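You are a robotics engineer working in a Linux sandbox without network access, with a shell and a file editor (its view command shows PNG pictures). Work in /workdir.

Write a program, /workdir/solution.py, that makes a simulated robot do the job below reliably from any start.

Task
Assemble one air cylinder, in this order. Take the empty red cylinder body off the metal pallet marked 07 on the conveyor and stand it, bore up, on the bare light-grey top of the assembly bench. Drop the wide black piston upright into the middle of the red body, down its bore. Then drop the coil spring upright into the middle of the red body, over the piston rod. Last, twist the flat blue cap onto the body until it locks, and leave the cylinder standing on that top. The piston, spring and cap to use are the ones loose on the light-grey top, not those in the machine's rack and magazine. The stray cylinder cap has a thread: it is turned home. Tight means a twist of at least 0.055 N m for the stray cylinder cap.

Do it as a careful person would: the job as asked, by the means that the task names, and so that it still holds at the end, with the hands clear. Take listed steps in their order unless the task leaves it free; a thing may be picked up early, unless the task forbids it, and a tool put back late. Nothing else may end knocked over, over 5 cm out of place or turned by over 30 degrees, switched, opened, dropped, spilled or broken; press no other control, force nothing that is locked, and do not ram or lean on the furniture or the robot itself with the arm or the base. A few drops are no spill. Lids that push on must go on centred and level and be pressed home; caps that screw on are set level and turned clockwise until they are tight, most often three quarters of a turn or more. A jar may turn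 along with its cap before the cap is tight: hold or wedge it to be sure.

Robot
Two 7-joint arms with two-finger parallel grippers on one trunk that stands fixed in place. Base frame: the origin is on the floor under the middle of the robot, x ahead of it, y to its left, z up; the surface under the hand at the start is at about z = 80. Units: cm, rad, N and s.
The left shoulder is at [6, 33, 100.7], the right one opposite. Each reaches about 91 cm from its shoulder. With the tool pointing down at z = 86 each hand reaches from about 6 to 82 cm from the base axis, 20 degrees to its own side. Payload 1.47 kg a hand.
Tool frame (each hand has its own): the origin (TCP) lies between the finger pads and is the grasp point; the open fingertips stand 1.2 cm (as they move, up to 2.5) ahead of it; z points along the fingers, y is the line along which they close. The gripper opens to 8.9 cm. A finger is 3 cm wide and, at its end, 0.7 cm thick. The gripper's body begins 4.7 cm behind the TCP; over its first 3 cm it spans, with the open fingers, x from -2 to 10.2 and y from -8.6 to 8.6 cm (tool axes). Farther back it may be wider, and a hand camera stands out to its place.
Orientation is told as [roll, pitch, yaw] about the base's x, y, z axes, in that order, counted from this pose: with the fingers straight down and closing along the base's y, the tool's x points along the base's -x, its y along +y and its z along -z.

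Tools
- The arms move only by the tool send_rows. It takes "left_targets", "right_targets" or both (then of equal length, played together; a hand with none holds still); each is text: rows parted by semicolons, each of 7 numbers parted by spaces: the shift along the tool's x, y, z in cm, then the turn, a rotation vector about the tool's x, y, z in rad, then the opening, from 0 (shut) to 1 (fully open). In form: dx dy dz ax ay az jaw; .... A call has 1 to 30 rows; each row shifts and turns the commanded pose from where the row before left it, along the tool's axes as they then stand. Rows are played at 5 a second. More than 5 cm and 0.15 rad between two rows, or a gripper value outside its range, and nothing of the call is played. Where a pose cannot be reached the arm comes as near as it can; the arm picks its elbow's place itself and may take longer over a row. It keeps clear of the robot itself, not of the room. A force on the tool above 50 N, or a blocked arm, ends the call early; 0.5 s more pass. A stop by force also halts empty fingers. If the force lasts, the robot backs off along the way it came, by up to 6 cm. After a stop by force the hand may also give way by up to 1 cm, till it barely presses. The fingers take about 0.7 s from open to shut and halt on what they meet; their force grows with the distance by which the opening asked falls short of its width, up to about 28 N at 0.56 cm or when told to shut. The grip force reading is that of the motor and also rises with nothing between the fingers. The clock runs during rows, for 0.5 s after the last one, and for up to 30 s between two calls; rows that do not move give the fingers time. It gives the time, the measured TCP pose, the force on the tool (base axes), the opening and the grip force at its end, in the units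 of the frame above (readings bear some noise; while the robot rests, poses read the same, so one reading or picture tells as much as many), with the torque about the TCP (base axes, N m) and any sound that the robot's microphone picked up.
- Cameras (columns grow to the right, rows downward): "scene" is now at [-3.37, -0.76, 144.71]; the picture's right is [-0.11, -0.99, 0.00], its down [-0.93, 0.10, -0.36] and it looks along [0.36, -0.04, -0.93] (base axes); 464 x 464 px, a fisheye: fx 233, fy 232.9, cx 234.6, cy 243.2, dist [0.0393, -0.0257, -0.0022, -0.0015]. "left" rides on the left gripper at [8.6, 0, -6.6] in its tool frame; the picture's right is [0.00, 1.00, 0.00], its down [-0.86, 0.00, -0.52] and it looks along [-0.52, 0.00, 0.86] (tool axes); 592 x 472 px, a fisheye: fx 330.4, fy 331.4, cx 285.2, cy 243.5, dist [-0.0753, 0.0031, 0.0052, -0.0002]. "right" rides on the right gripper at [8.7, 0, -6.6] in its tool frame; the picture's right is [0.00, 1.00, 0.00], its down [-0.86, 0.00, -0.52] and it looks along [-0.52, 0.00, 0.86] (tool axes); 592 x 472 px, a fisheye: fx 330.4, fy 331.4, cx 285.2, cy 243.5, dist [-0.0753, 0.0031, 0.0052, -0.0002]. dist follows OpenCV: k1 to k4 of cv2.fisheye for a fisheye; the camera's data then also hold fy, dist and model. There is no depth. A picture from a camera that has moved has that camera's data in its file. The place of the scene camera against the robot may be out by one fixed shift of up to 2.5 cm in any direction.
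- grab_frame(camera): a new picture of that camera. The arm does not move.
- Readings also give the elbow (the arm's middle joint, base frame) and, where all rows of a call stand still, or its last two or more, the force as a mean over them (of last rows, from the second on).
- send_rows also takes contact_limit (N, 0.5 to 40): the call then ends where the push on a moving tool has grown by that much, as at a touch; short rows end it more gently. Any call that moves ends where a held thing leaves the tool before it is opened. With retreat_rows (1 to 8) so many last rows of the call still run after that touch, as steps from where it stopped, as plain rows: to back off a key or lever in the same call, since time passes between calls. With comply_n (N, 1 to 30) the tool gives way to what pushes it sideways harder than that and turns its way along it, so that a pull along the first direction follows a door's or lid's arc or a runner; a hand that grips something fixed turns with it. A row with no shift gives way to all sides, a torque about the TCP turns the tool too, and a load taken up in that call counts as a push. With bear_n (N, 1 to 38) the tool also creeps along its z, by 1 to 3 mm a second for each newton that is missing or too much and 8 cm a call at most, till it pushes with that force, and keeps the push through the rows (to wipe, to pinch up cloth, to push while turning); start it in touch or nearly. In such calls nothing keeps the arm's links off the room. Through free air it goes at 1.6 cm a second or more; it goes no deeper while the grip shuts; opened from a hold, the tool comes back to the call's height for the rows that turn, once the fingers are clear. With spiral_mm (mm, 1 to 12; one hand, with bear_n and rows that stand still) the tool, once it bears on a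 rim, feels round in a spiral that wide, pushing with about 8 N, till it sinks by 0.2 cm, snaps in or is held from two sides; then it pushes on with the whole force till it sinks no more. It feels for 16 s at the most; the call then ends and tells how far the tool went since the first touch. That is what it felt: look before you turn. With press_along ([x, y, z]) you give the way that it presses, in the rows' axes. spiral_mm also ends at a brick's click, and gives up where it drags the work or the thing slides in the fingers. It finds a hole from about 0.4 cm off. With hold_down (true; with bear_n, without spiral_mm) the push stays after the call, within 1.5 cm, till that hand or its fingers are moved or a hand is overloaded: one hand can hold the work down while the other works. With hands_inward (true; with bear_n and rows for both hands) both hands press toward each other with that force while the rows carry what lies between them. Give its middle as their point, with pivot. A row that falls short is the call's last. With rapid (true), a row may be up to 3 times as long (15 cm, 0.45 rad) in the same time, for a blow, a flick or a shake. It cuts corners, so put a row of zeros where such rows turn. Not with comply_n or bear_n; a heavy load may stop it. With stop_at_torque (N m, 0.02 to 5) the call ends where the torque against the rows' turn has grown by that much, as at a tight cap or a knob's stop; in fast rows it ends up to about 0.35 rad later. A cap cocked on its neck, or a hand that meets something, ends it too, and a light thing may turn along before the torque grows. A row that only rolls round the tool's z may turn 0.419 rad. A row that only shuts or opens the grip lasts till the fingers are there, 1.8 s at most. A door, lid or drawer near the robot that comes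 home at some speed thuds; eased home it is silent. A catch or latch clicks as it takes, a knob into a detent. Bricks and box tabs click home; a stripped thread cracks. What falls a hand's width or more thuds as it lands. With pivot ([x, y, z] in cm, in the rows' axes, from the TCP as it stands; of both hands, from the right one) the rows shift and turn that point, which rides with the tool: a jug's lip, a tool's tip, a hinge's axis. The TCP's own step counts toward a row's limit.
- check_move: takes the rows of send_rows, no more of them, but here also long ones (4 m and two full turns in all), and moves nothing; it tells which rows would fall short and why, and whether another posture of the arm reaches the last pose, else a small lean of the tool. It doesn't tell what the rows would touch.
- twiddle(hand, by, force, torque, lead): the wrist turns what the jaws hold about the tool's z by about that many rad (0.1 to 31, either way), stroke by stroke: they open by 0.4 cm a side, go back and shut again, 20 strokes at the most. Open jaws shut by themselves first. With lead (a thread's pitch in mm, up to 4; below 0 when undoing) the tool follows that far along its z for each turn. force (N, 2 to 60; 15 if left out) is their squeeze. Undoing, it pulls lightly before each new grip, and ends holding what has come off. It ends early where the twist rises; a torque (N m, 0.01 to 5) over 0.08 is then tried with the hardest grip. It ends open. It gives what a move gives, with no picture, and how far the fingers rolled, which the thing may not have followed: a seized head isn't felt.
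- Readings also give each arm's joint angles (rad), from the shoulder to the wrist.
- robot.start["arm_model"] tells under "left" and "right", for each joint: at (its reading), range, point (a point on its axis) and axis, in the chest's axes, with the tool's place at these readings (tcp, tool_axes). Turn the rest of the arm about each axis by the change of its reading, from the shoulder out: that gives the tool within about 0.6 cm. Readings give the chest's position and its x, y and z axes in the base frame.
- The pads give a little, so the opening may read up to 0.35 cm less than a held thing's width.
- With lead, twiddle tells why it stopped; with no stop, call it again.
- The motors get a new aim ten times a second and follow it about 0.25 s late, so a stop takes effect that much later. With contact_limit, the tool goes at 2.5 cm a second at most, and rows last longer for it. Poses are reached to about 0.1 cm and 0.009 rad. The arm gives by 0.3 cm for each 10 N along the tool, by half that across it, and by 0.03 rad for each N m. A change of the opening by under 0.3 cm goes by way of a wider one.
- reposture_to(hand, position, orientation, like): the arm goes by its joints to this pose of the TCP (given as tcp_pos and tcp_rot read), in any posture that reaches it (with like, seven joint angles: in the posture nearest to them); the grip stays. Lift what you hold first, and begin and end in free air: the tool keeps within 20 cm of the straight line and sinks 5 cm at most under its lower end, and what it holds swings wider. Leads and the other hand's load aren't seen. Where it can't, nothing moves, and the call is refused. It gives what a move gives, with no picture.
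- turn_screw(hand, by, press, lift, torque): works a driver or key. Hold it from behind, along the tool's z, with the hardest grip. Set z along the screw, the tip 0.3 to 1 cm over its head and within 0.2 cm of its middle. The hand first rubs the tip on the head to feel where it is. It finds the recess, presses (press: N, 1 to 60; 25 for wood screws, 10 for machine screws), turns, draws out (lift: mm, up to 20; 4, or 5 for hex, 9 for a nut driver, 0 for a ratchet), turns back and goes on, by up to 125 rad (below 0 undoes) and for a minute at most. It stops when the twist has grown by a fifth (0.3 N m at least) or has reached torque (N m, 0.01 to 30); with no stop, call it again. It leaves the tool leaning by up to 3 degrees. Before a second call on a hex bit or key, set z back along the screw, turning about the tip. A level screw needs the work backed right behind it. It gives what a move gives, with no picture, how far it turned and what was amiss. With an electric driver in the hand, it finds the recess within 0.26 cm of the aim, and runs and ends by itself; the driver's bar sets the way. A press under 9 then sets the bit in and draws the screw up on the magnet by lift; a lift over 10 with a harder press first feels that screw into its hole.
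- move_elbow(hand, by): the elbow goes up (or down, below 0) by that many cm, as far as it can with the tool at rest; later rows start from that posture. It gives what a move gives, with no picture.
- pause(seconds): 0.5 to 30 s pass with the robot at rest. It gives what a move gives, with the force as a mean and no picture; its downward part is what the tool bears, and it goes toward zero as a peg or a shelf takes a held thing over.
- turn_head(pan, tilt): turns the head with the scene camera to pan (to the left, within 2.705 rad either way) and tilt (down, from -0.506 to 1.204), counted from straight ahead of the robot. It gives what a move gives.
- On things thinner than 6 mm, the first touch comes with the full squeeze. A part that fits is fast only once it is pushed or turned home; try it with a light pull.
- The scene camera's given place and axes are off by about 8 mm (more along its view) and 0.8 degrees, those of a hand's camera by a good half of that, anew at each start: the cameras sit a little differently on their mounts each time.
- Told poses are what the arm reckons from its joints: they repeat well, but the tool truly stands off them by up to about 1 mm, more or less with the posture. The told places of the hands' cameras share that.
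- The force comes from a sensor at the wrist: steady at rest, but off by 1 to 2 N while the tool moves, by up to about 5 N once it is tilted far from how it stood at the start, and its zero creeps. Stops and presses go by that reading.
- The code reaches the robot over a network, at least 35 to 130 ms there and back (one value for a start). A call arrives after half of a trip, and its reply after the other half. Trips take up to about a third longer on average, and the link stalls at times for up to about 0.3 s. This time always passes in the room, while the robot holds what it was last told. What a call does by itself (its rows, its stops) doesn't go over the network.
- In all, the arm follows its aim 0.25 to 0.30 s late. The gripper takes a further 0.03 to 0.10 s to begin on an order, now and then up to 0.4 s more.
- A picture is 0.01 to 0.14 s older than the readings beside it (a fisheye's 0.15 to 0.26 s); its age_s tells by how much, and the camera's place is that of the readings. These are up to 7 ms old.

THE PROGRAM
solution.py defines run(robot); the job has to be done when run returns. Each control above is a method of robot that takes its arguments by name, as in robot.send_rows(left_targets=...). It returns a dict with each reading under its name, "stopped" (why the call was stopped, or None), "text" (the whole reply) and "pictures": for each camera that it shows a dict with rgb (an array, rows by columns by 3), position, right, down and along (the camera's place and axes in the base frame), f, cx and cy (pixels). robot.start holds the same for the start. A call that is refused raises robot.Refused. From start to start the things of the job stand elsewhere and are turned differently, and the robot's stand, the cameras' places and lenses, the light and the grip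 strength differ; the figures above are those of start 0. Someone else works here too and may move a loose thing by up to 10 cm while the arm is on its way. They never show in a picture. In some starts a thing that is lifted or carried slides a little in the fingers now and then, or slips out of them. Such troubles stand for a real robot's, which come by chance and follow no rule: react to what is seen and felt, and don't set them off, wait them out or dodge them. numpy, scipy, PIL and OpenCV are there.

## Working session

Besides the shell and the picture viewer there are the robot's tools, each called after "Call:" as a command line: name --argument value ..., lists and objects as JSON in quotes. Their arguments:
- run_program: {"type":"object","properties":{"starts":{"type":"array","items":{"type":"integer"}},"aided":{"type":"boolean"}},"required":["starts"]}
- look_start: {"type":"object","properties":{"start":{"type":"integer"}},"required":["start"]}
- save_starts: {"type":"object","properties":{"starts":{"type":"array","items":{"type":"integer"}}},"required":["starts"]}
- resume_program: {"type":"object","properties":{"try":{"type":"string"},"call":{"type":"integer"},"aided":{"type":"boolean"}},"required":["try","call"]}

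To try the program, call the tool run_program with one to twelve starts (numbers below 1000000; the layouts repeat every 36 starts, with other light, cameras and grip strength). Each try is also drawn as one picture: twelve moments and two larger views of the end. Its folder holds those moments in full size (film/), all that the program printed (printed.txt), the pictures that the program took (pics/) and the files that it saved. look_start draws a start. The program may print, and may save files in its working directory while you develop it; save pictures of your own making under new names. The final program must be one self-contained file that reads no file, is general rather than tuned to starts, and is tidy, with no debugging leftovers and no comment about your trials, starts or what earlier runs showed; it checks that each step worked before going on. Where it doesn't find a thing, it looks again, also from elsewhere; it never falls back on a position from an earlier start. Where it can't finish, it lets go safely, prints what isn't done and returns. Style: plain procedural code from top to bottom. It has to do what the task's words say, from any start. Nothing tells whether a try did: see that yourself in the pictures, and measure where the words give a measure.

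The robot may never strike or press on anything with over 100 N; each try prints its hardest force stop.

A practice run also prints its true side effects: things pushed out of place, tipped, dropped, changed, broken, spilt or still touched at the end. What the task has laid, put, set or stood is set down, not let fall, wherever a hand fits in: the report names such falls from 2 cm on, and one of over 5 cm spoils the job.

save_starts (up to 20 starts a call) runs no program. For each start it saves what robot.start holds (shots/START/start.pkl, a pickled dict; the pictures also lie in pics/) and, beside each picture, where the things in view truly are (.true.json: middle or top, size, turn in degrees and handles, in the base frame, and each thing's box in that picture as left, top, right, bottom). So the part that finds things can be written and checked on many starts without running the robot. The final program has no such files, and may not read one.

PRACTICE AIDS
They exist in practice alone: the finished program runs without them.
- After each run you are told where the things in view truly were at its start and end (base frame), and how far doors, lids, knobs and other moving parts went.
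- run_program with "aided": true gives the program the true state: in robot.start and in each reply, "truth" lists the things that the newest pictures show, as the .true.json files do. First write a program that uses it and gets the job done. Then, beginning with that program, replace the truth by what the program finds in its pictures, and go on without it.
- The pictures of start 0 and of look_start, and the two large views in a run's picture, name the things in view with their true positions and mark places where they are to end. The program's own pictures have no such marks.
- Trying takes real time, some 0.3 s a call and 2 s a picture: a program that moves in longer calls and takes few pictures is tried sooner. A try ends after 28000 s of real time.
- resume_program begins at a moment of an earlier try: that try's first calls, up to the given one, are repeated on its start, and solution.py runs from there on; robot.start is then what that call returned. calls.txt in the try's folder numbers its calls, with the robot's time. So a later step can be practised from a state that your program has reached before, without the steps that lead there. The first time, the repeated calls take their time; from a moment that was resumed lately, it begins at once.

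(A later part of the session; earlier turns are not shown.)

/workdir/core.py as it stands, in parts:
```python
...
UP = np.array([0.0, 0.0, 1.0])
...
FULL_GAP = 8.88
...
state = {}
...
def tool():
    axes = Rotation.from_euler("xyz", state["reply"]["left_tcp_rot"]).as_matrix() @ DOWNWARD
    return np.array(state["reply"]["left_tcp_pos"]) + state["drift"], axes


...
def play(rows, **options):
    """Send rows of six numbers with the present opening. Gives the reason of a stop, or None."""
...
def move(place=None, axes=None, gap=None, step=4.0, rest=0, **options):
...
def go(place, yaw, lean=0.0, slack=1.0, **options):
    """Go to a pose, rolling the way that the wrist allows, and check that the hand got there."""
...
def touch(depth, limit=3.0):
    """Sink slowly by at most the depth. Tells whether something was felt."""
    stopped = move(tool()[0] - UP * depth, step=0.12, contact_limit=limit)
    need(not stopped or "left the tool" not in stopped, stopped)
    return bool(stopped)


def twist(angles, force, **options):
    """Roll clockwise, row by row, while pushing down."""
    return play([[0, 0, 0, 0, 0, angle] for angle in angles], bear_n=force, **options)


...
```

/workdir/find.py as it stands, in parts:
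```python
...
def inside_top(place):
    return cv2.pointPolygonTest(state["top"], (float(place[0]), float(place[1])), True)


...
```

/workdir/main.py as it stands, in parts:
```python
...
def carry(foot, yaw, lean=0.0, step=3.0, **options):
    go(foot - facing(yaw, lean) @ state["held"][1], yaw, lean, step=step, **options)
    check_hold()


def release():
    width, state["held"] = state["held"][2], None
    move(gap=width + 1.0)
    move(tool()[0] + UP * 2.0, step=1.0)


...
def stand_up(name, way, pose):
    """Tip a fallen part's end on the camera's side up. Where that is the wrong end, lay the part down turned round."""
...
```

```bash
cd /workdir && sed -n 1,420p main.py
```

```text
def body_seen(view):
    """Foot of the red body on the conveyor, from its size in a view from above, or None."""
    for place, width in coloured_blobs(view, "body", view["origin"] - UP * 20, 22):
        top = view["origin"] + (place - view["origin"]) * 4.0 / width
        if top[2] > state["bench"] + 8:
            foot, share = fit_upright(view, "body", top - UP * 2.3, 0.3)
            log('body seen', top, foot, share)
            if share > 0.5:
                return foot
    return None


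def survey(name, expected=None):
    """Places where a part may be: the expected one, the likely ones from one lookout after another, the doubtful ones."""
    if expected is not None:
        yield expected
    doubtful = []
    for x, y in ((46, 12), (38, -6), (56, 0), (34, 20), (46, -16)):
        view = look_from(np.array([x, y, state["bench"]]), 34, 0.4)
        learn_top(view)
        for score, place in sighted(view, name, view["origin"], 26)[:3]:
            if score > (0.2 if name == "piston" else 0.45):
                yield place
            elif score > 0:
                doubtful.append((score, place))
    for _, place in sorted(doubtful, key=lambda spot: -spot[0])[:4]:
        yield place


def rough_places(view, name, place):
    places = [rough for _, rough in sighted(view, name, place, 8)[:2]]
    return places + [place] if name in ("piston", "spring") else places


def inspect(name, place):
    """Look closely at a place. Gives the foot of the part that stands there, or None, and the view."""
    view = look_from(place, 16)
    for rough in rough_places(view, name, place):
        foot, share = fit_standing(view, name, rough)
        log('inspect', name, foot, share)
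        if share > 0.55 and np.linalg.norm(foot - place) > 1.5:
            view = look_from(foot, 16)
            foot, share = fit_standing(view, name, foot)
        if share > (0.55 if name == "piston" else 0.7):
            return foot, view
    return None, view


def locate(name, expected=None):
    """Foot of a part on the bench top and a view from straight above it. A part that has fallen is stood up."""
    for place in survey(name, expected):
        foot, view = inspect(name, place)
        if foot is not None:
            return foot, view
        below = [rough for rough in rough_places(view, name, place) if np.linalg.norm((rough - view["origin"])[:2]) < 2.5]
        for way in FALLEN.get(name, []) if below else []:
            pose, share = fit_fallen(view, name, way, below[0], np.arange(16) * np.pi / 8)
            log('fallen', name, pose, round(share, 2), way)
            if share > 0.7:
                stand_up(name, way, pose)
                raise RuntimeError("the %s had fallen over" % name)
    raise RuntimeError("the %s is not to be seen on the bench top" % name)


def look_into_body():
    state["body"], view = locate("body", state["body"])
    return contents(view, state["body"])


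def calibrate(foot):
    """Find how the camera sits on its mount from several views of the cap."""
    views, seen = [], []
    for yaw, back, height in ((2.9, 0, 11), (2.0, 3, 8), (1.4, 7, 7), (0.7, 4, 7), (0.1, 0, 6.5)):
        go(foot + UP * height - back * facing(yaw)[:, 0], yaw, slack=3.0, gap=FULL_GAP, rest=2)
        views.append(look())
        spots = sighted(views[-1], "cap", foot, 6)
        need(spots, "the cap has been moved")
        place, share = fit_upright(views[-1], "cap", spots[0][1], 1.0)
        need(share > 0.4, "the cap is not clear to see")
        seen.append(edges(views[-1], "cap", place, np.eye(3), 2, False))

    def misses(x):
        return [(project(mounted(view, x[:6]), own + np.r_[x[6:8], foot[2]]) * normal).sum(1) - found - x[8]
                for view, (own, normal, found, _) in zip(views, seen)]

    x = np.r_[np.zeros(6), foot[:2], 0.0]
    for loss in ("linear", "cauchy"):
        x = least_squares(lambda x: np.r_[np.concatenate(misses(x)), x[:3], 60 * x[3:6]], x, loss=loss, f_scale=0.5).x
    worst = sorted(np.median(np.abs(miss)) for miss in misses(x))
    log('calibrated', np.round(worst, 2), x[:6])
    need(worst[-2] < 0.5 and worst[-1] < 2.0, "the views of the cap do not agree")
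    terms = np.vstack([np.c_[view["tool"][1], np.eye(3)[:, :2]] for view in views])
    seat = np.linalg.lstsq(terms, np.concatenate([view["position"] - view["tool"][0] for view in views]), rcond=None)[0]
    seat_axes = Rotation.from_matrix([view["tool"][1].T @ told_axes(view) for view in views]).mean().as_matrix()
    state["mount"], state["seat"] = x[:6], (seat[:3], seat_axes)


# ---------------------------------------------------------------- handling parts

def holds():
    return bool(state["held"]) and abs(finger_gap() - state["held"][2]) < 0.3


def check_hold():
    need(holds(), "the %s is not in the fingers" % state["held"][0])


def held_foot():
    place, axes = tool()
    return place + axes @ state["held"][1]


def held_height():
    return held_foot()[2] - state["bench"]


def grasp(name, foot, width):
    """Shut the fingers on a part, which centres it between them, and note where its foot is in the tool's axes."""
    move(gap=0)
    place, axes = tool()
    state["held"] = name, axes.T @ (foot - place) * [1, 0, 1], width
    check_hold()
    log('own', axes.T @ (foot - place))


def carry(foot, yaw, lean=0.0, step=3.0, **options):
    go(foot - facing(yaw, lean) @ state["held"][1], yaw, lean, step=step, **options)
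    check_hold()


def release():
    width, state["held"] = state["held"][2], None
    move(gap=width + 1.0)
    move(tool()[0] + UP * 2.0, step=1.0)


def set_down(spot):
    name = state["held"][0]
    move(tool()[0] + (spot - held_foot()) * [1, 1, 0], step=3.0)
    check_hold()
    move(tool()[0] + UP * (1.0 - held_height()), contact_limit=4)
    check_hold()
    need(held_height() < 1.8 and touch(2.0), "the %s did not meet the bench" % name)
    check_hold()
    release()


def take_from_conveyor():
    """Grip the body on its pallet and bring it over the bench. Gives the hand's yaw and lean, or None."""
    yaw, lean = np.pi, 0.26
    rise(20)
    go(np.array([50, 20, state["bench"] + 30]), yaw, 0.4, gap=6.0)
    foot, places = None, [(65, 36), (52, 36), (74, 40)]
    while foot is None and places:
        foot = body_seen(look_from(np.r_[places.pop(0), state["bench"]], 42, 0.4))
    if foot is None:
        go(np.array([46, 14, state["bench"] + 30]), yaw, 0.4)
        return None
    foot = body_seen(look_from(foot, 16.5, lean))
    need(foot is not None, "the body has been moved")
    place = foot + UP * 1.15 - facing(yaw, lean)[:, 2] * tip_reach(4.0)
    go(place + UP * 3.5, yaw, lean)
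    move(place, contact_limit=4)
    need(tool()[0][2] < place[2] + 0.5, "the fingers met something over the pallet")
    grasp("body", foot, 4.0)
    carry(foot + UP * 2.0, yaw, lean, step=1.0)
    carry(np.array([49, 18, foot[2] + 2.0]), yaw, lean)
    return yaw, lean


def pick(name, foot, view):
    """Grip a part that stands on the bench and lift it over the body's height. Gives the hand's yaw and lean."""
    grip = GRIP[name]
    yaw, offset = clear_grip(view, name, foot)
    log('grip', round(yaw, 1), offset)
    aside = -offset * facing(yaw)[:, 0]
    go(foot + aside + UP * 6.5, yaw, gap=grip["open"] + 1.5, rest=2)
    view = look()
    foot, share = fit_standing(view, name, foot)
    log('over', name, foot, round(share, 2))
    need(share > 0.45, "the %s has been moved" % name)
    go(foot + aside + UP * 6.0, yaw, gap=grip["open"])
    if not move(foot + aside + UP * (tip_reach(grip["open"]) + 0.4), contact_limit=3):
        touch(0.8)
    if tip_height() > foot[2] + 0.3:
        state["blocked"].append((yaw, offset))
    need(abs(tip_height() - foot[2]) < 0.3, "the fingers did not reach the bench beside the %s" % name)
    log('floor', round(tip_height() - foot[2], 2))
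    foot = fit_standing(view, name, np.r_[foot[:2], tip_height()])[0]
    go(foot + aside + UP * (grip["tips"] + tip_reach(grip["width"])), yaw)
    grasp(name, foot, grip["width"])
    state["spare"] = foot
    carry(foot + UP * 3.1, yaw, step=1.0)
    return yaw, 0.0


def stand_up(name, way, pose):
    """Tip a fallen part's end on the camera's side up. Where that is the wrong end, lay the part down turned round."""
    room = free_spot(look_from(np.array([40, 4, state["bench"]]), 30, 0.4), (40, 2))
    state["spare"] = room + 4.5 * facing(0.4)[:, 0]
    width = 2 * SOLIDS[name][0][0]
    for _ in range(2):
        yaw = pose[2] % np.pi
        go(np.r_[pose[:2], state["bench"] + 8] + 2 * facing(yaw)[:, 0], yaw, gap=width + 3, rest=2)
        view = look()
        pose, share = fit_fallen(view, name, way, pose, pose[2] + np.arange(4) * np.pi / 2)
        log('fallen over', pose, round(share, 2))
        need(share > 0.55, "the %s has been moved" % name)
    right_end = fit_fallen(view, name, way, pose, [yaw + np.pi])[1] > 0.6
    log('fallen end', fit_fallen(view, name, way, pose, [yaw + np.pi]))
    middle = np.r_[pose[:2], state["bench"] + way[2]]
    place = middle + 0.6 * facing(yaw)[:, 0] + UP * (tip_reach(width) - 0.5)
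    go(place + UP * 3.5, yaw, gap=width + 1.2)
    need(not move(place, contact_limit=3), "the fingers met something beside the %s" % name)
    grasp(name, middle, width)
    carry(middle + UP * 5, yaw, step=1.5)
    carry(state["spare"] + UP * 7, 0.4 if right_end else 0.4 + np.pi)
    carry(state["spare"] + UP * 4.5, heading(), 1.2 * right_end)
    need(touch(4.2) and held_height() < width / 2 + 1.2, "the %s did not meet the bench" % name)
    log('fallen height', round(held_height(), 2), state["spare"])
    release()


def hover(yaw):
    """Carry the held part beside the body, find the body anew and bring the part over its bore."""
    carry(state["body"] + UP * 3.1 - 4.8 * facing(yaw)[:, 0], yaw, rest=2)
    view = look()
    foot = fit_standing(view, "body", state["body"])[0]
    log('body', foot, round(fit_upright(view, "body", foot, 2.0)[1], 2))
    need(fit_upright(view, "body", foot, 2.0)[1] > 0.6, "the body has been moved")
    state["body"] = foot
    carry(foot + UP * 3.0, yaw, step=1.6)


def enter_bore(name, yaw):
    """Lower the held part into the bore. Where it meets the rim, lift it a little and try close by."""
    for hop in range(14):
        carry(state["body"] + UP * 2.7 + turn(UP, 2.4 * hop) @ [0.02 * hop, 0, 0], yaw)
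        need(touch(GRIP[name]["tips"] + 0.7, 2.0), "the body was not felt")
        log('depth (%d)' % hop, round(held_height(), 2))
        check_hold()
        if held_height() < 2.05:
            return
        need(held_height() < 2.62, "the %s has slid in the fingers" % name)
        move(tool()[0] + UP * 0.25)
    raise RuntimeError("the %s did not enter the bore" % name)


def let_go():
    """Set down what the hand still holds, lift the hand clear and open it."""
    move()
    for aside in ((0, 0, 0), (-5, 0, 0), (0, -5, 0)):
        if holds():
            try:
                move(tool()[0] + UP * max(0.0, 3.1 - held_height()), step=1.0)
                set_down(state["spare"] + aside)
            except RuntimeError:
                move()
    if state["jaw"] == 0:
        move(gap=min(finger_gap() + 1.0, FULL_GAP))
    state["held"] = None
    move(tool()[0] + UP * 2.0, step=1.0)
    rise(8)
    move(gap=FULL_GAP)


# ---------------------------------------------------------------- the steps

def prepare():
    """Bring the arms into easy postures, feel the height of the bench top and calibrate the camera."""
    set_posture("right", [30.0, -38.0, 115.0], facing(-1.57), [0, -0.3, 0, 1.4, 0, 1.6, -1.5])
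    go_home()
    cap = next(survey("cap"), None)
    need(cap is not None, "the cap is not to be seen on the bench top")
    state["spare"] = free_spot(look())
    go(state["spare"] + UP * 7, 2.4, gap=4.0)
    go(state["spare"] + UP * 3.5, 2.4, contact_limit=4)
    need(touch(2.5) and abs(tip_height() - state["bench"]) < 0.6, "the bench top was not felt")
    state["bench"] = tip_height()
    spots = sighted(look_from(cap, 18), "cap", cap, 12)
    need(spots, "the cap has been moved")
    calibrate(spots[0][1])


def stand_body():
    pose = take_from_conveyor() if state["body"] is None else None
    state["body"] = state["spare"]
    if pose is None:
        pose = pick("body", *locate("body"))
    carry(np.array([34, 8, state["bench"] + 3.5]), *pose, rest=1)
    state["body"] = state["spare"] = free_spot(look())
    set_down(state["body"])
    need(not look_into_body(), "the body is not empty")


def drop_in(name):
    if name not in look_into_body():
        pick(name, *locate(name))
        hover(1.2)
        enter_bore(name, 1.2)
        release()
        need(name in look_into_body(), "the %s does not show in the bore" % name)


def screw_cap_on():
    """Set the cap level on the body, push till its thread takes and turn it by the rim till the body follows."""
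    if inspect("cylinder", state["body"])[0] is not None:
        return
    need(len(look_into_body()) == 2, "piston and spring do not show in the bore")
    pick("cap", *locate("cap"))
    hover(2.4)
    carry(state["body"] + UP * 2.8, 2.4)
    need(touch(1.2), "the body was not felt")
    log('depth', round(held_height(), 2))
    twist([0] * 4, 8)
    log('depth', round(held_height(), 2))
    need(holds() and 1.8 < held_height() < 2.27, "the cap did not take")
    twist([0.1] * 9, 8)
    state["body"] = np.r_[held_foot()[:2], state["bench"]]
    release()
    state["body"] = locate("cylinder", state["body"])[0]


def tighten_cap():
    """Press the cylinder onto the bench with the fingertips, so that the body holds, and turn the cap tight."""
    state["body"] = locate("cylinder", state["body"])[0]
    go(state["body"] + UP * 6.4, 2.4, gap=1.4)
    need(touch(1.5), "the cap was not felt")
    log('top', round(tip_height() - state['bench'], 2))
    twist([0] * 8 + [0.03] * 4, 24)
    stopped = twist([0] * 4 + [0.03] * 25, 24, stop_at_torque=0.08)
    need(stopped and "torque" in stopped, "the cap's twist stayed low")
    move(tool()[0] + UP * 0.6)
    need(touch(1.5) and abs(tip_height() - state["bench"] - 2.9) < 0.18, "the cap does not sit home on the body")
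    log('top', round(tip_height() - state['bench'], 2))
    locate("cylinder", state["body"])


def persist(step, *arguments):
    """Run a step until its own checks pass."""
    state["blocked"] = []
    for attempt in range(ATTEMPTS):
        try:
            if attempt:
                let_go()
                go_home()
            step(*arguments)
            return True
        except (RuntimeError, state["robot"].Refused) as trouble:
            print("%s: %s" % (step.__name__, str(trouble).split(";")[0]))
            log('TROUBLE', trouble)
    return False


def run(robot):
    state.update(robot=robot, reply=robot.start, jaw=1.0, mount=np.zeros(6), seat=None, drift=np.zeros(3),
                 bench=80.0, top=np.zeros((0, 2), np.float32), held=None, body=None)
    steps = [("finding the bench and the parts", prepare), ("standing the body on the bench", stand_body),
             ("dropping the piston in", drop_in, "piston"), ("dropping the spring in", drop_in, "spring"),
             ("screwing the cap on", screw_cap_on), ("tightening the cap", tighten_cap)]
    while steps and persist(*steps[0][1:]):
        steps.pop(0)
    let_go()
    rise(20)
    print("Not done: " + ", ".join(step[0] for step in steps) if steps else "The cylinder is assembled.")
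```

```bash
cd /workdir && cat dbg.py && cat ev.sh && cat sm.py && cat lg.sh && ls runs | tail -15 && ls runs/029_start1041 && grep -n -i "left the tool\|slid\|slip" runs/029_start1041/printed.txt | cut -c1-250 | head -30
```

```text
import pickle as _pk
np.set_printoptions(precision=3, suppress=True, linewidth=200)
_shots = []
_log = open('log.txt', 'w')
def log(*a): print(*a, file=_log, flush=True)
_last = {}
def tr(tag, *names):
    out = []
    for t in _last.get('truth') or []:
        if any(n in t['name'] for n in names):
            out.append('%s %s yaw %s tilt %s %s' % (t['name'].split()[-1], t['centre'], t.get('yaw'), t.get('tilt'), {k: v for k, v in t.items() if k not in ('name', 'centre', 'yaw', 'tilt', 'foot_top_z', 'size', 'box')} or ''))
    log('   T', tag, ' | '.join(out))
def true_foot(n):
    for t in _last['truth']:
        if n in t['name']: return np.r_[t['centre'][:2], t['foot_top_z'][0]]
class Spy:
    def __init__(s, r): s.r = r; s.start = r.start; s.Refused = r.Refused; _last['truth'] = r.start.get('truth'); s.n = 0
    def __getattr__(s, k):
        def f(**kw):
            r = getattr(s.r, k)(**kw); s.n += 1
            if r.get('truth') is not None: _last['truth'] = r['truth']
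            if k == 'grab_frame':
                import sys
                fr = sys._getframe(2)
                if fr.f_code.co_name == 'look_from': fr = fr.f_back
                _shots.append(dict(tag=fr.f_code.co_name, n=s.n, cam=kw['camera'], pic=dict(r['pictures'][kw['camera']]), r={a: b for a, b in state['reply'].items() if a != 'pictures'}, truth=r.get('truth'), mount=state['mount'], seat=state['seat'], bench=state.get('bench'), held=state.get('held'), top=state.get('top'), body=state.get('body')))
                log('  #%d pic %d %s' % (s.n, len(_shots) - 1, fr.f_code.co_name))
            else:
                h = kw.get('hand') or ('left' if 'left_targets' in kw else 'right' if 'right_targets' in kw else 'left')
                extra = r['text'].split('head pan')[-1].split('\n', 1)[1:]
                log('  #%d %.1f %s %s' % (s.n, r['time'], k[:4], h[0]), r[h + '_tcp_pos'], r[h + '_tcp_rot'], 'F', r[h + '_force'], 'T', r[h + '_wrist_torque'], 'g', r[h + '_finger_gap'], r[h + '_grip_force'], ' / '.join(extra).replace('\n', ' / ')[:260].replace('the commanded pose is now the measured one', '').replace('the force on the tool changed by as much as was asked; the commanded pose now lies on the row\'s line, as far along as the tool got', 'TOUCH'))
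                held = state.get('held')
                for t in r.get('truth') or []:
                    n = t['name'].split()[-1]
                    if n in SOLIDS and 'centre' in t:
                        now = (t['centre'], t.get('tilt', 0))
                        if held and held[0] == n:
                            A = Rotation.from_euler('xyz', r[h + '_tcp_rot']).as_matrix() @ DOWNWARD
                            log('      in hand', n, (A.T @ (np.array(t['centre']) - r[h + '_tcp_pos'])).round(2), 'tilt', t.get('tilt', 0), t['centre'])
                        elif n in _last and (np.abs(np.array(now[0]) - _last[n][0]).max() > 0.15 or abs(now[1] - _last[n][1]) > 3):
                            log('      CHANGED', n, _last[n], now)
                        _last[n] = now
            return r
        return f
_run = run
def run(robot):
    try:
        _run(Spy(robot))
    finally:
        _pk.dump(_shots, open('shots.pkl', 'wb'))
for d in runs/$1*; do python3 sm.py ${d#runs/} TROUBLE,fallen,depth | sed 's/ | /\n/g' | grep -v "^depth (0) 1\|^depth 2\.[01]\|fallen over \[\|fallen end" | cut -c1-90 | uniq | head -${2:-14} | tr '\n' '|'; echo; done
import sys,glob,re
# sm.py run-prefix [keys] : one compact line per event
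keys=sys.argv[2].split(',') if len(sys.argv)>2 else ['TROUBLE','CHANGED','depth','held','grip','calib','top']
for d in sorted(glob.glob('runs/%s*'%sys.argv[1])):
    out=[];n=''
    for l in open(d+'/log.txt'):
        m=re.match(r'\s+#(\d+)',l)
        if m: n=m.group(1); continue
        l=re.sub(r'\s+',' ',l.strip())
        if any(l.startswith(k) for k in keys):
            l=re.sub(r'(\d\.\d\d)\d+',r'\1',l).replace('stopped in row','row').replace('; the commanded pose is now the measured one','').replace(' (left hand): the held thing left the tool',' SLIP')
            if l.startswith('calib'): l=l.split('[')[0]
            out.append(('#'+n+' ' if l[0].isupper() else '')+l[:90])
    print('==',d[5:],n,'calls:',' | '.join(out))
# lg.sh run [from to]  : compact log
grep -v -E '^  #[0-9]+ [0-9.]+ (send|repo)' runs/$1/log.txt | cut -c1-150 | sed 's/  */ /g' | uniq | awk '{printf "%s%s", $0, (/pic [0-9]/ ? " " : "\n")}'
027_start1026
027_start1035
027_start1036
027_start1037
027_start1038
027_start1039
027_start1040
027_start1041
027_start1042
027_start1043
027_start1044
027_start1045
028_start1026
029_start1041
029_start1046
calls.txt
film
film.png
log.txt
pics
printed.txt
shots.pkl
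solution.py
3:stand_body: stopped in row 3 (left hand): the held thing left the tool
7:drop_in: stopped in row 11 (left hand): the held thing left the tool
```

```bash
cd /workdir && cat runs/029_start1041/printed.txt | cut -c1-200; for n in 122 245 312; do echo ---- $n; grep -n -A0 "#$n " runs/029_start1041/log.txt | cut -d: -f1 | head -1 | while read L; do sed -n "$((L-10)),$((L+3))p" runs/029_start1041/log.txt | cut -c1-230; done; done
```

```text
<lambda>: the body is not in the fingers
stand_body: the body had fallen over
stand_body: stopped in row 3 (left hand): the held thing left the tool
stand_body: the body had fallen over
stand_body: the body had fallen over
True
drop_in: stopped in row 11 (left hand): the held thing left the tool
True
drop_in: the spring is not in the fingers
drop_in: the spring is not to be seen on the bench top
drop_in: the spring is not to be seen on the bench top
drop_in: the spring is not to be seen on the bench top
drop_in: the spring is not to be seen on the bench top
drop_in: the spring is not to be seen on the bench top
drop_in: the spring is not to be seen on the bench top
drop_in: the spring is not to be seen on the bench top
drop_in: the spring has been moved
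drop_in: the spring is not to be seen on the bench top
False
---- 122
  #116 194.5 send l [32.2, -9.21, 87.94] [-0.007, -0.004, 0.409] F [0.5, 0.3, -0.4] T [-0.04, 0.07, 0.01] g 7.0 0.0 
  #117 pic 27 stand_up
fallen over [34.102 -8.538  0.412] 0.99
fallen end (array([34.132, -8.523,  3.55 ]), np.float64(0.8669527896995708))
  #118 196.3 send l [33.63, -8.68, 87.47] [0.007, -0.002, 0.401] F [0.0, 0.0, 0.1] T [0.0, 0.01, 0.01] g 5.2 0.1 
  #119 198.4 send l [33.46, -8.69, 83.91] [0.007, 0.0, 0.401] F [-0.3, 0.1, 0.1] T [-0.02, -0.05, 0.01] g 5.2 0.0 
  #120 200.1 send l [33.48, -8.72, 83.91] [0.007, 0.0, 0.401] F [0.0, 0.5, 0.0] T [-0.07, 0.01, 0.01] g 3.96 27.5 
own [-0.684 -0.     1.942]
  #121 201.6 send l [33.51, -8.62, 88.88] [-0.002, 0.003, 0.402] F [0.5, 0.4, -0.3] T [-0.05, 0.09, 0.01] g 3.96 27.5 
      in hand body [-0.63 -0.02  1.88] tilt 90 [34.1, -8.4, 87.0]
  #122 203.6 send l [35.09, 0.05, 88.88] [0.002, 0.0, 0.402] F [0.0, 0.3, 0.0] T [-0.04, 0.0, 0.01] g 0.0 21.8 stopped in row 3 (left hand): the held thing left the tool; 
      in hand body [ 4.64 -2.77  7.67] tilt 180 [31.9, -4.3, 81.2]
TROUBLE stopped in row 3 (left hand): the held thing left the tool; the commanded pose is now the measured one
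  #123 204.5 send l [35.09, 0.05, 88.88] [0.002, 0.0, 0.402] F [-0.1, 0.4, 0.1] T [-0.06, -0.01, 0.01] g 0.0 21.6 
---- 245
fallen over [32.367  3.43   0.727] 1.0
fallen end (array([32.313,  3.395,  3.955]), np.float64(0.2608695652173913))
  #240 404.9 send l [31.96, 3.11, 86.46] [0.0, -0.002, 0.717] F [0.0, 0.4, 0.2] T [-0.05, 0.01, 0.01] g 3.16 0.0 
  #241 407.0 send l [31.95, 3.18, 82.88] [0.0, -0.002, 0.717] F [-0.1, 0.5, 0.5] T [-0.06, -0.02, 0.01] g 3.16 0.1 
  #242 408.1 send l [31.94, 3.18, 82.89] [0.0, -0.002, 0.717] F [-0.3, 0.2, 0.5] T [-0.02, -0.04, 0.0] g 1.92 28.2 
own [-0.586 -0.03   2.005]
  #243 409.6 send l [31.95, 3.15, 87.93] [-0.002, -0.002, 0.726] F [-0.3, 0.6, 0.6] T [-0.08, -0.05, 0.0] g 1.92 27.8 
      in hand piston [-1.13  0.    2.23] tilt 109 [32.8, 3.9, 85.7]
  #244 412.5 send l [33.64, -0.45, 88.46] [0.005, -0.002, 2.135] F [-0.2, 0.3, 0.0] T [-0.04, -0.03, 0.01] g 1.92 28.4 
      in hand piston [-1.14  0.02  2.16] tilt 109 [33.0, 0.5, 86.3]
  #245 415.5 send l [35.32, -3.79, 89.06] [0.003, -0.007, -2.819] F [0.0, 0.0, -0.2] T [0.01, 0.0, 0.0] g 0.0 23.0 stopped in row 11 (left hand): the held thing left the tool; 
      in hand piston [4.27 1.5  8.03] tilt 0 [39.8, -3.9, 81.0]
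TROUBLE stopped in row 11 (left hand): the held thing left the tool; the commanded pose is now the measured one
  #246 416.4 send l [35.32, -3.79, 89.08] [0.003, -0.007, -2.819] F [0.0, 0.2, 0.1] T [-0.02, 0.01, 0.0] g 0.0 22.7 
---- 312
  #306 524.1 send l [34.82, -4.24, 88.01] [0.003, 0.0, 0.551] F [0.0, -0.1, 0.2] T [0.04, 0.01, 0.01] g 4.49 0.0 
  #307 pic 68 stand_up
fallen over [36.452 -3.18   3.698] 0.97
fallen end (array([36.452, -3.18 ,  3.698]), np.float64(0.972972972972973))
  #308 525.9 send l [35.9, -3.37, 86.3] [0.0, 0.0, 0.55] F [-0.2, -0.1, 0.2] T [0.02, -0.03, 0.01] g 2.69 0.1 
  #309 528.0 send l [35.95, -3.38, 82.62] [0.002, 0.0, 0.55] F [0.0, -0.1, 0.7] T [0.03, -0.01, 0.01] g 2.69 0.1 
  #310 529.3 send l [35.95, -3.39, 82.64] [0.002, 0.0, 0.55] F [-0.1, 0.1, 0.6] T [0.0, -0.01, 0.01] g 1.48 28.1 
own [-0.588  0.006  1.929]
  #311 530.8 send l [35.95, -3.39, 87.73] [0.0, 0.0, 0.55] F [-0.1, 0.3, 0.2] T [-0.04, -0.01, 0.01] g 1.48 27.8 
      in hand spring [-0.54  0.01  1.93] tilt 90 [36.4, -3.1, 85.8]
  #312 532.0 send l [31.21, 1.61, 88.77] [-0.002, 0.004, 0.398] F [-0.3, -0.1, 0.2] T [0.04, -0.04, 0.01] g 0.0 22.9 
      in hand spring [-0.83 -0.05 -3.83] tilt 95 [32.0, 1.9, 92.6]
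TROUBLE the spring is not in the fingers
  #313 532.9 send l [31.23, 1.59, 88.8] [0.0, 0.004, 0.4] F [-0.2, -0.1, 0.3] T [0.04, -0.03, 0.01] g 0.0 22.9 
```

```bash
cd /workdir && python3 - <<'E'
import re
s=open('main.py').read()
s=s.replace('''            if share > 0.7:
                stand_up(name, way, pose)''','''            if share > (0.7 if inside_top(pose) > -1 else 0.85):
                stand_up(name, way, pose)''')
s=s.replace('''    carry(middle + UP * 5, yaw, step=1.5)
    carry(state["spare"] + UP * 7, 0.4 if right_end else 0.4 + np.pi)
''','''    carry(middle + UP * 3.8, yaw, step=1.5)
    carry(state["spare"] + UP * (way[2] + 3.8), 0.4 if right_end else 0.4 + np.pi)
''')
s=s.replace('''except (RuntimeError, state["robot"].Refused) as trouble:''','''except (RuntimeError, ValueError, cv2.error, state["robot"].Refused) as trouble:''')
open('main.py','w').write(s)
E
tail -32 runs/027_start1045/log.txt | cut -c1-260; tail -22 runs/027_start1045/calls.txt | cut -c1-160
```

```text
      in hand cap [-0.11 -0.05  2.48] tilt 0 [40.6, 3.1, 82.5]
depth 2.1
  #117 169.7 send l [40.7, 2.99, 84.94] [-0.002, 0.009, 1.504] F [0.3, -0.3, 8.0] T [0.04, -0.02, 0.03] g 4.0 28.2 
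      in hand cap [-0.03  0.01  2.44] tilt 0 [40.7, 3.0, 82.5]
  #118 171.2 send l [40.69, 3.0, 84.95] [-0.002, 0.007, 1.503] F [-0.2, 0.1, 0.5] T [-0.03, -0.03, 0.0] g 5.03 0.2 
  #119 172.2 send l [40.6, 3.06, 86.55] [0.0, 0.0, 1.503] F [0.1, -0.1, 0.9] T [-0.02, 0.02, 0.0] g 5.03 0.0 
  #120 175.7 send l [34.46, 3.02, 87.11] [0.003, 0.302, -3.14] F [0.4, -0.2, 0.3] T [0.03, 0.06, 0.02] g 5.03 0.0 
  #121 pic 32 inspect
inspect cylinder [40.652  2.875 80.004] 1.0
  #122 177.2 send l [34.36, 2.93, 87.15] [0.003, 0.302, -3.142] F [-0.3, -0.2, 0.0] T [0.04, -0.04, 0.01] g 5.03 0.1 
  #123 pic 33 inspect
inspect cylinder [40.672  2.893 80.004] 1.0
  #124 179.3 send l [40.74, 2.98, 86.34] [-0.003, -0.005, 2.396] F [0.2, 0.1, 0.4] T [-0.02, 0.02, 0.0] g 1.44 0.1 
  #125 182.0 send l [40.74, 2.94, 85.48] [-0.003, -0.003, 2.398] F [-0.2, -0.1, 1.6] T [0.0, -0.03, 0.0] g 1.44 0.0 stopped in row 10 (left hand): TOUCH
top 2.97
  #126 185.1 send l [41.1, 2.65, 85.43] [-0.002, 0.01, 2.286] F [-2.0, 0.9, 22.2] T [0.11, 0.11, 0.03] g 1.44 0.8 
      CHANGED body ([40.7, 3.0, 81.3], 0) ([41.1, 2.7, 81.2], 0)
      CHANGED piston ([40.8, 3.1, 81.3], 0) ([41.1, 2.7, 81.3], 0)
      CHANGED spring ([40.8, 3.2, 81.5], 0) ([41.2, 2.9, 81.4], 0)
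      CHANGED cap ([40.7, 3.0, 82.5], 0) ([41.1, 2.7, 82.5], 0)
  #127 186.9 send l [41.13, 2.64, 85.48] [0.002, 0.007, 2.269] F [-0.6, 0.4, 2.5] T [0.03, -0.04, 0.0] g 1.44 0.0 stopped in row 6 (left hand): the torque grew by the amount asked; 
  #128 187.8 send l [41.09, 2.66, 85.98] [0.002, 0.007, 2.269] F [-0.1, 0.2, 0.2] T [-0.04, -0.02, 0.0] g 1.44 0.1 
  #129 189.7 send l [41.15, 2.62, 85.49] [0.002, 0.007, 2.269] F [0.1, 0.2, 1.3] T [-0.06, -0.02, 0.0] g 1.44 0.1 stopped in row 7 (left hand): TOUCH
top 2.98
  #130 190.5 send l [41.17, 2.69, 86.93] [0.002, 0.009, 2.269] F [-0.6, 0.0, 0.2] T [-0.02, -0.09, 0.0] g 1.44 0.0 
  #131 193.0 send l [34.44, 2.89, 87.21] [0.0, 0.302, -3.14] F [0.0, -0.3, 0.3] T [0.04, 0.01, 0.02] g 1.44 0.0 
  #132 pic 34 inspect
inspect cylinder [41.072  2.6   80.004] 1.0
  #133 194.1 send l [34.44, 2.89, 87.21] [0.0, 0.302, -3.142] F [-0.1, -0.2, 0.2] T [0.03, -0.01, 0.01] g 1.44 0.0 
  #134 195.2 send l [34.42, 2.91, 89.19] [0.0, 0.302, -3.142] F [0.2, -0.2, 0.1] T [0.03, 0.03, 0.01] g 1.44 0.0 
  #135 196.6 send l [34.45, 2.91, 89.21] [0.0, 0.302, -3.142] F [0.2, -0.4, 0.6] T [0.05, 0.04, 0.03] g 8.84 0.1 
  #136 198.5 send l [34.48, 2.89, 100.07] [0.002, 0.302, -3.142] F [0.3, -0.2, 0.2] T [0.03, 0.05, 0.01] g 8.84 0.0 
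115 165.6 s send_rows
116 167.0 s send_rows
117 169.7 s send_rows
118 171.2 s send_rows
119 172.2 s send_rows
120 175.7 s send_rows
121 175.8 s grab_frame
122 177.2 s send_rows
123 177.3 s grab_frame
124 179.3 s send_rows
125 182.0 s send_rows
126 185.1 s send_rows
127 186.9 s send_rows
128 187.8 s send_rows
129 189.7 s send_rows
130 190.5 s send_rows
131 193.0 s send_rows
132 193.1 s grab_frame
133 194.1 s send_rows
134 195.2 s send_rows
135 196.6 s send_rows
136 198.5 s send_rows
```

```bash
cd /workdir && cat > t13.py <<'E'

def run(robot):
    state.update(robot=robot, reply=robot.start, jaw=1.4/FULL_GAP, mount=np.zeros(6), seat=None, drift=np.zeros(3),
                 bench=80.0, top=np.zeros((0, 2), np.float32), held=None, body=None)
    def show(tag):
        r = state["reply"]
        print(tag, r["stopped"] and r["stopped"][:60], r["left_tcp_rot"], r["left_force"], r["left_wrist_torque"])
        for t in r.get("truth") or []:
            if t["name"].split()[-1] in ("cap", "body") and 'stray' in t["name"]: print("    ", {k: v for k, v in t.items() if k not in ("box", "size", "foot_top_z")})
    show("start")
    twist([0] * 8 + [0.03] * 4, 24); show("pre")
    twist([0] * 4 + [0.03] * 25, 24, stop_at_torque=0.08); show("stop")
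    twist([0] * 10, 24, hold_down=True); show("held")
    for i in range(4):
        twist([0] * 3 + [0.03] * (1 + i) , 24, hold_down=True); show("more")
    twist([0] * 3 + [0.03] * 20, 24, stop_at_torque=0.14); show("0.14")
    move(tool()[0] + UP * 1.0)
    play([[0] * 6] * 4 + [[0, 0, 0, 0, 0, 0.03]] * 15, stop_at_torque=0.04); show("free air 0.04")
E
cat core.py find.py main.py t13.py dbg.py > solution.py
```

```text
(no output)
```

Call:
resume_program --try "027_start1045" --call 125 --aided true

```text
start 1045: the program ran to its end; ended at 204 s after 10 calls; force stops 0; side effects: none; picture: runs/030_start1045/film.png
truly, at the start (base frame, cm): wide-bore cylinder body middle [64.8, 36.5, 98.1], turned -78.0 degrees; bench top top [36.5, -37.3, 80.0], turned -90.0 degrees; wide piston middle [43.9, 11.2, 81.0], turned 154.0 degrees; coil spring middle [39.8, -14.1, 80.7], turned 161.0 degrees; stray cylinder cap middle [48.5, -2.3, 80.4], turned -90.0 degrees
truly, at the end (base frame, cm): wide-bore cylinder body middle [41.5, 2.3, 81.2], turned -121.0 degrees; bench top top [36.5, -37.3, 80.0], turned -90.0 degrees; wide piston middle [41.6, 2.3, 81.3], turned 104.0 degrees; coil spring middle [41.7, 2.3, 81.5], turned 121.0 degrees; stray cylinder cap middle [41.5, 2.3, 82.5], turned -146.0 degrees; left signal plug middle [65.7, 16.7, 85.1], turned -90.0 degrees; right plug front thumb screw middle [63.4, -18.8, 86.0], turned to 0.0 degrees (shut 0.0, open 270.0); right signal plug middle [65.7, -18.8, 85.1], turned -90.0 degrees; left signal cable middle [69.0, 20.1, 85.8]; right signal cable middle [69.1, -16.1, 86.2]; right plug rear thumb screw middle [68.0, -18.8, 86.0], turned to 0.0 degrees (shut 0.0, open 270.0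); gauge lever middle [60.6, -47.3, 94.0], turned to -0.0 degrees (shut 0.0, open 55.0); gauge zero key middle [66.0, -51.7, 96.1], slid to -0.0 (shut 0.0, open 0.3)
truly, parts that move: gauge lever turns from 0 (shut) to 55 (open) degrees: -0 at the start, -0 to -0 on the way, -0 at the end; spring shuttle slides from 0 (shut) to 76 (open) mm: 0 at the start, 0 to 0 on the way, 0 at the end; left clamp knob turns from 0 (shut) to 90 (open) degrees: 0 at the start, 0 to 0 on the way, 0 at the end; coupler strap slides from 0 (shut) to 8 (open) mm: 0 at the start, 0 to 0 on the way, 0 at the end; right clamp knob turns from 0 (shut) to 90 (open) degrees: 0 at the start, 0 to 0 on the way, 0 at the end; right plug front thumb screw turns from 0 (shut) to 270 (open) degrees: 0 at the start, 0 to 0 on the way, 0 at the end; right plug rear thumb screw turns from 0 (shut) to 270 (open) degrees: 0 at the start, 0 to 0 on the way, 0 at the end; gauge zero key slides from 0 (shut) to 3 (open) mm: -0 at the start, -0 to -0 on the way, -0 at the end
start stopped in row 10 (left hand): the force on the tool changed [-0.004, -0.003, 2.398] [-0.2, -0.1, 1.6] [0.0, -0.03, 0.0]
     {'name': 'stray cylinder cap', 'centre': [40.7, 3.0, 82.5], 'yaw': -119.0, 'tilt': 0}
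pre None [-0.002, 0.011, 2.286] [-2.0, 0.9, 22.2] [0.11, 0.11, 0.03]
     {'name': 'stray cylinder cap', 'centre': [41.1, 2.7, 82.5], 'yaw': -125.0, 'tilt': 0}
stop stopped in row 6 (left hand): the torque grew by the amount  [0.002, 0.007, 2.269] [-0.6, 0.4, 2.5] [0.03, -0.04, 0.0]
     {'name': 'stray cylinder cap', 'centre': [41.1, 2.7, 82.5], 'yaw': -126.0, 'tilt': 0}
held None [0.003, 0.012, 2.269] [-3.6, 3.2, 23.9] [0.18, 0.16, 0.01]
     {'name': 'stray cylinder cap', 'centre': [41.4, 2.4, 82.5], 'yaw': -126.0, 'tilt': 0}
more None [0.0, 0.016, 2.245] [-2.0, 1.8, 24.3] [0.16, 0.21, 0.02]
     {'name': 'stray cylinder cap', 'centre': [41.5, 2.3, 82.5], 'yaw': -128.0, 'tilt': 0}
more None [0.0, 0.021, 2.182] [-1.5, 0.0, 23.4] [0.12, 0.15, 0.04]
     {'name': 'stray cylinder cap', 'centre': [41.5, 2.3, 82.5], 'yaw': -131.0, 'tilt': 1}
more None [0.0, 0.019, 2.087] [-1.7, -0.1, 23.3] [0.11, 0.15, 0.01]
     {'name': 'stray cylinder cap', 'centre': [41.5, 2.3, 82.5], 'yaw': -136.0, 'tilt': 1}
more None [0.002, 0.021, 1.974] [-0.7, -1.0, 22.8] [0.11, 0.11, 0.04]
     {'name': 'stray cylinder cap', 'centre': [41.5, 2.2, 82.5], 'yaw': -143.0, 'tilt': 1}
0.14 stopped in row 6 (left hand): the torque grew by the amount  [-0.002, 0.017, 1.934] [-0.5, 1.0, 3.1] [0.03, 0.01, 0.0]
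     {'name': 'stray cylinder cap', 'centre': [41.5, 2.2, 82.5], 'yaw': -145.0, 'tilt': 0}
free air 0.04 None [-0.011, 0.019, 1.48] [-0.5, -0.2, 0.3] [0.0, -0.08, 0.0]
     {'name': 'stray cylinder cap', 'centre': [41.5, 2.3, 82.5], 'yaw': -146.0, 'tilt': 0}
```

```bash
cd /workdir && cat > t13.py <<'E'

def run(robot):
    state.update(robot=robot, reply=robot.start, jaw=0.0, mount=np.zeros(6), seat=None, drift=np.zeros(3),
                 bench=80.0, top=np.zeros((0, 2), np.float32), held=("cap", np.zeros(3), 4.0), body=None)
    def show(tag):
        r = state["reply"]
        y = {t["name"].split()[-1]: t for t in r.get("truth") or [] if t["name"].split()[-1] in ("cap", "body")}
        print(tag, r["stopped"] and r["stopped"][:40], r["left_tcp_rot"][2], r["left_wrist_torque"][2], [(k, t["yaw"], t["centre"][2]) for k, t in y.items()], 'rel', (y["cap"]["yaw"] - y["body"]["yaw"]) % 360 if len(y) == 2 else None)
    show("start")
    for i in range(3):
        twist([0.1] * 3, 8); show("rim")
    release(); show("released")
    go(np.r_[40.74, 2.98, 86.4], 2.4, gap=1.4)
    touch(1.5); show("touch")
    twist([0] * 8 + [0.03] * 4, 24); show("pre")
    twist([0] * 4 + [0.03] * 25, 24, stop_at_torque=0.08); show("stop")
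    twist([0] * 4 + [0.03] * 25, 24, stop_at_torque=0.14); show("0.14")
    twist([0] * 4 + [0.03] * 10, 24); show("more")
    move(tool()[0] + UP * 1.0); show("off")
    play([[0] * 6] * 25); show("5 s later")
E
cat core.py find.py main.py t13.py dbg.py > solution.py
```

```text
(no output)
```

Call:
resume_program --try "027_start1045" --call 116 --aided true

```text
start 1045: the program ran to its end; ended at 196 s after 13 calls; force stops 0; side effects: cap is still touched; picture: runs/031_start1045/film.png
truly, at the start (base frame, cm): wide-bore cylinder body middle [64.8, 36.5, 98.1], turned -78.0 degrees; bench top top [36.5, -37.3, 80.0], turned -90.0 degrees; wide piston middle [43.9, 11.2, 81.0], turned 154.0 degrees; coil spring middle [39.8, -14.1, 80.7], turned 161.0 degrees; stray cylinder cap middle [48.5, -2.3, 80.4], turned -90.0 degrees
truly, at the end (base frame, cm): wide-bore cylinder body middle [41.6, 2.3, 81.2], turned -123.0 degrees; bench top top [36.5, -37.3, 80.0], turned -90.0 degrees; wide piston middle [41.7, 2.4, 81.3], turned 102.0 degrees; coil spring middle [41.8, 2.4, 81.5], turned 119.0 degrees; stray cylinder cap middle [41.6, 2.4, 82.5], turned -148.0 degrees; left signal plug middle [65.7, 16.7, 85.1], turned -90.0 degrees; right plug front thumb screw middle [63.4, -18.8, 86.0], turned to 0.0 degrees (shut 0.0, open 270.0); right signal plug middle [65.7, -18.8, 85.1], turned -90.0 degrees; left signal cable middle [69.0, 20.1, 85.8]; right signal cable middle [69.1, -16.1, 86.2]; right plug rear thumb screw middle [68.0, -18.8, 86.0], turned to 0.0 degrees (shut 0.0, open 270.0); gauge lever middle [60.6, -47.3, 94.0], turned to -0.0 degrees (shut 0.0, open 55.0); gauge zero key middle [66.0, -51.7, 96.1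], slid to -0.0 (shut 0.0, open 0.3)
truly, parts that move: gauge lever turns from 0 (shut) to 55 (open) degrees: -0 at the start, -0 to -0 on the way, -0 at the end; spring shuttle slides from 0 (shut) to 76 (open) mm: 0 at the start, 0 to 0 on the way, 0 at the end; left clamp knob turns from 0 (shut) to 90 (open) degrees: 0 at the start, 0 to 0 on the way, 0 at the end; coupler strap slides from 0 (shut) to 8 (open) mm: 0 at the start, 0 to 0 on the way, 0 at the end; right clamp knob turns from 0 (shut) to 90 (open) degrees: 0 at the start, 0 to 0 on the way, 0 at the end; right plug front thumb screw turns from 0 (shut) to 270 (open) degrees: 0 at the start, 0 to 0 on the way, 0 at the end; right plug rear thumb screw turns from 0 (shut) to 270 (open) degrees: 0 at the start, 0 to 0 on the way, 0 at the end; gauge zero key slides from 0 (shut) to 3 (open) mm: -0 at the start, -0 to -0 on the way, -0 at the end
start None 2.4 0.0 [('body', -79.0, 81.2), ('cap', -68.0, 82.5)] rel 11.0
rim None 2.105 0.02 [('body', -79.0, 81.2), ('cap', -84.0, 82.5)] rel 355.0
rim None 1.803 0.01 [('body', -83.0, 81.2), ('cap', -102.0, 82.5)] rel 341.0
rim None 1.505 0.03 [('body', -94.0, 81.2), ('cap', -119.0, 82.5)] rel 335.0
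released None 1.503 0.0 [('body', -94.0, 81.2), ('cap', -119.0, 82.5)] rel 335.0
touch stopped in row 10 (left hand): the force 2.4 0.0 [('body', -94.0, 81.2), ('cap', -119.0, 82.5)] rel 335.0
pre None 2.281 0.02 [('body', -101.0, 81.2), ('cap', -126.0, 82.5)] rel 335.0
stop stopped in row 6 (left hand): the torque 2.271 0.0 [('body', -102.0, 81.2), ('cap', -126.0, 82.5)] rel 336.0
0.14 stopped in row 8 (left hand): the torque 2.194 0.0 [('body', -106.0, 81.2), ('cap', -131.0, 82.5)] rel 335.0
more None 1.899 0.03 [('body', -123.0, 81.2), ('cap', -148.0, 82.5)] rel 335.0
off None 1.897 -0.01 [('body', -123.0, 81.3), ('cap', -148.0, 82.5)] rel 335.0
5 s later None 1.897 0.0 [('body', -123.0, 81.2), ('cap', -148.0, 82.5)] rel 335.0
```

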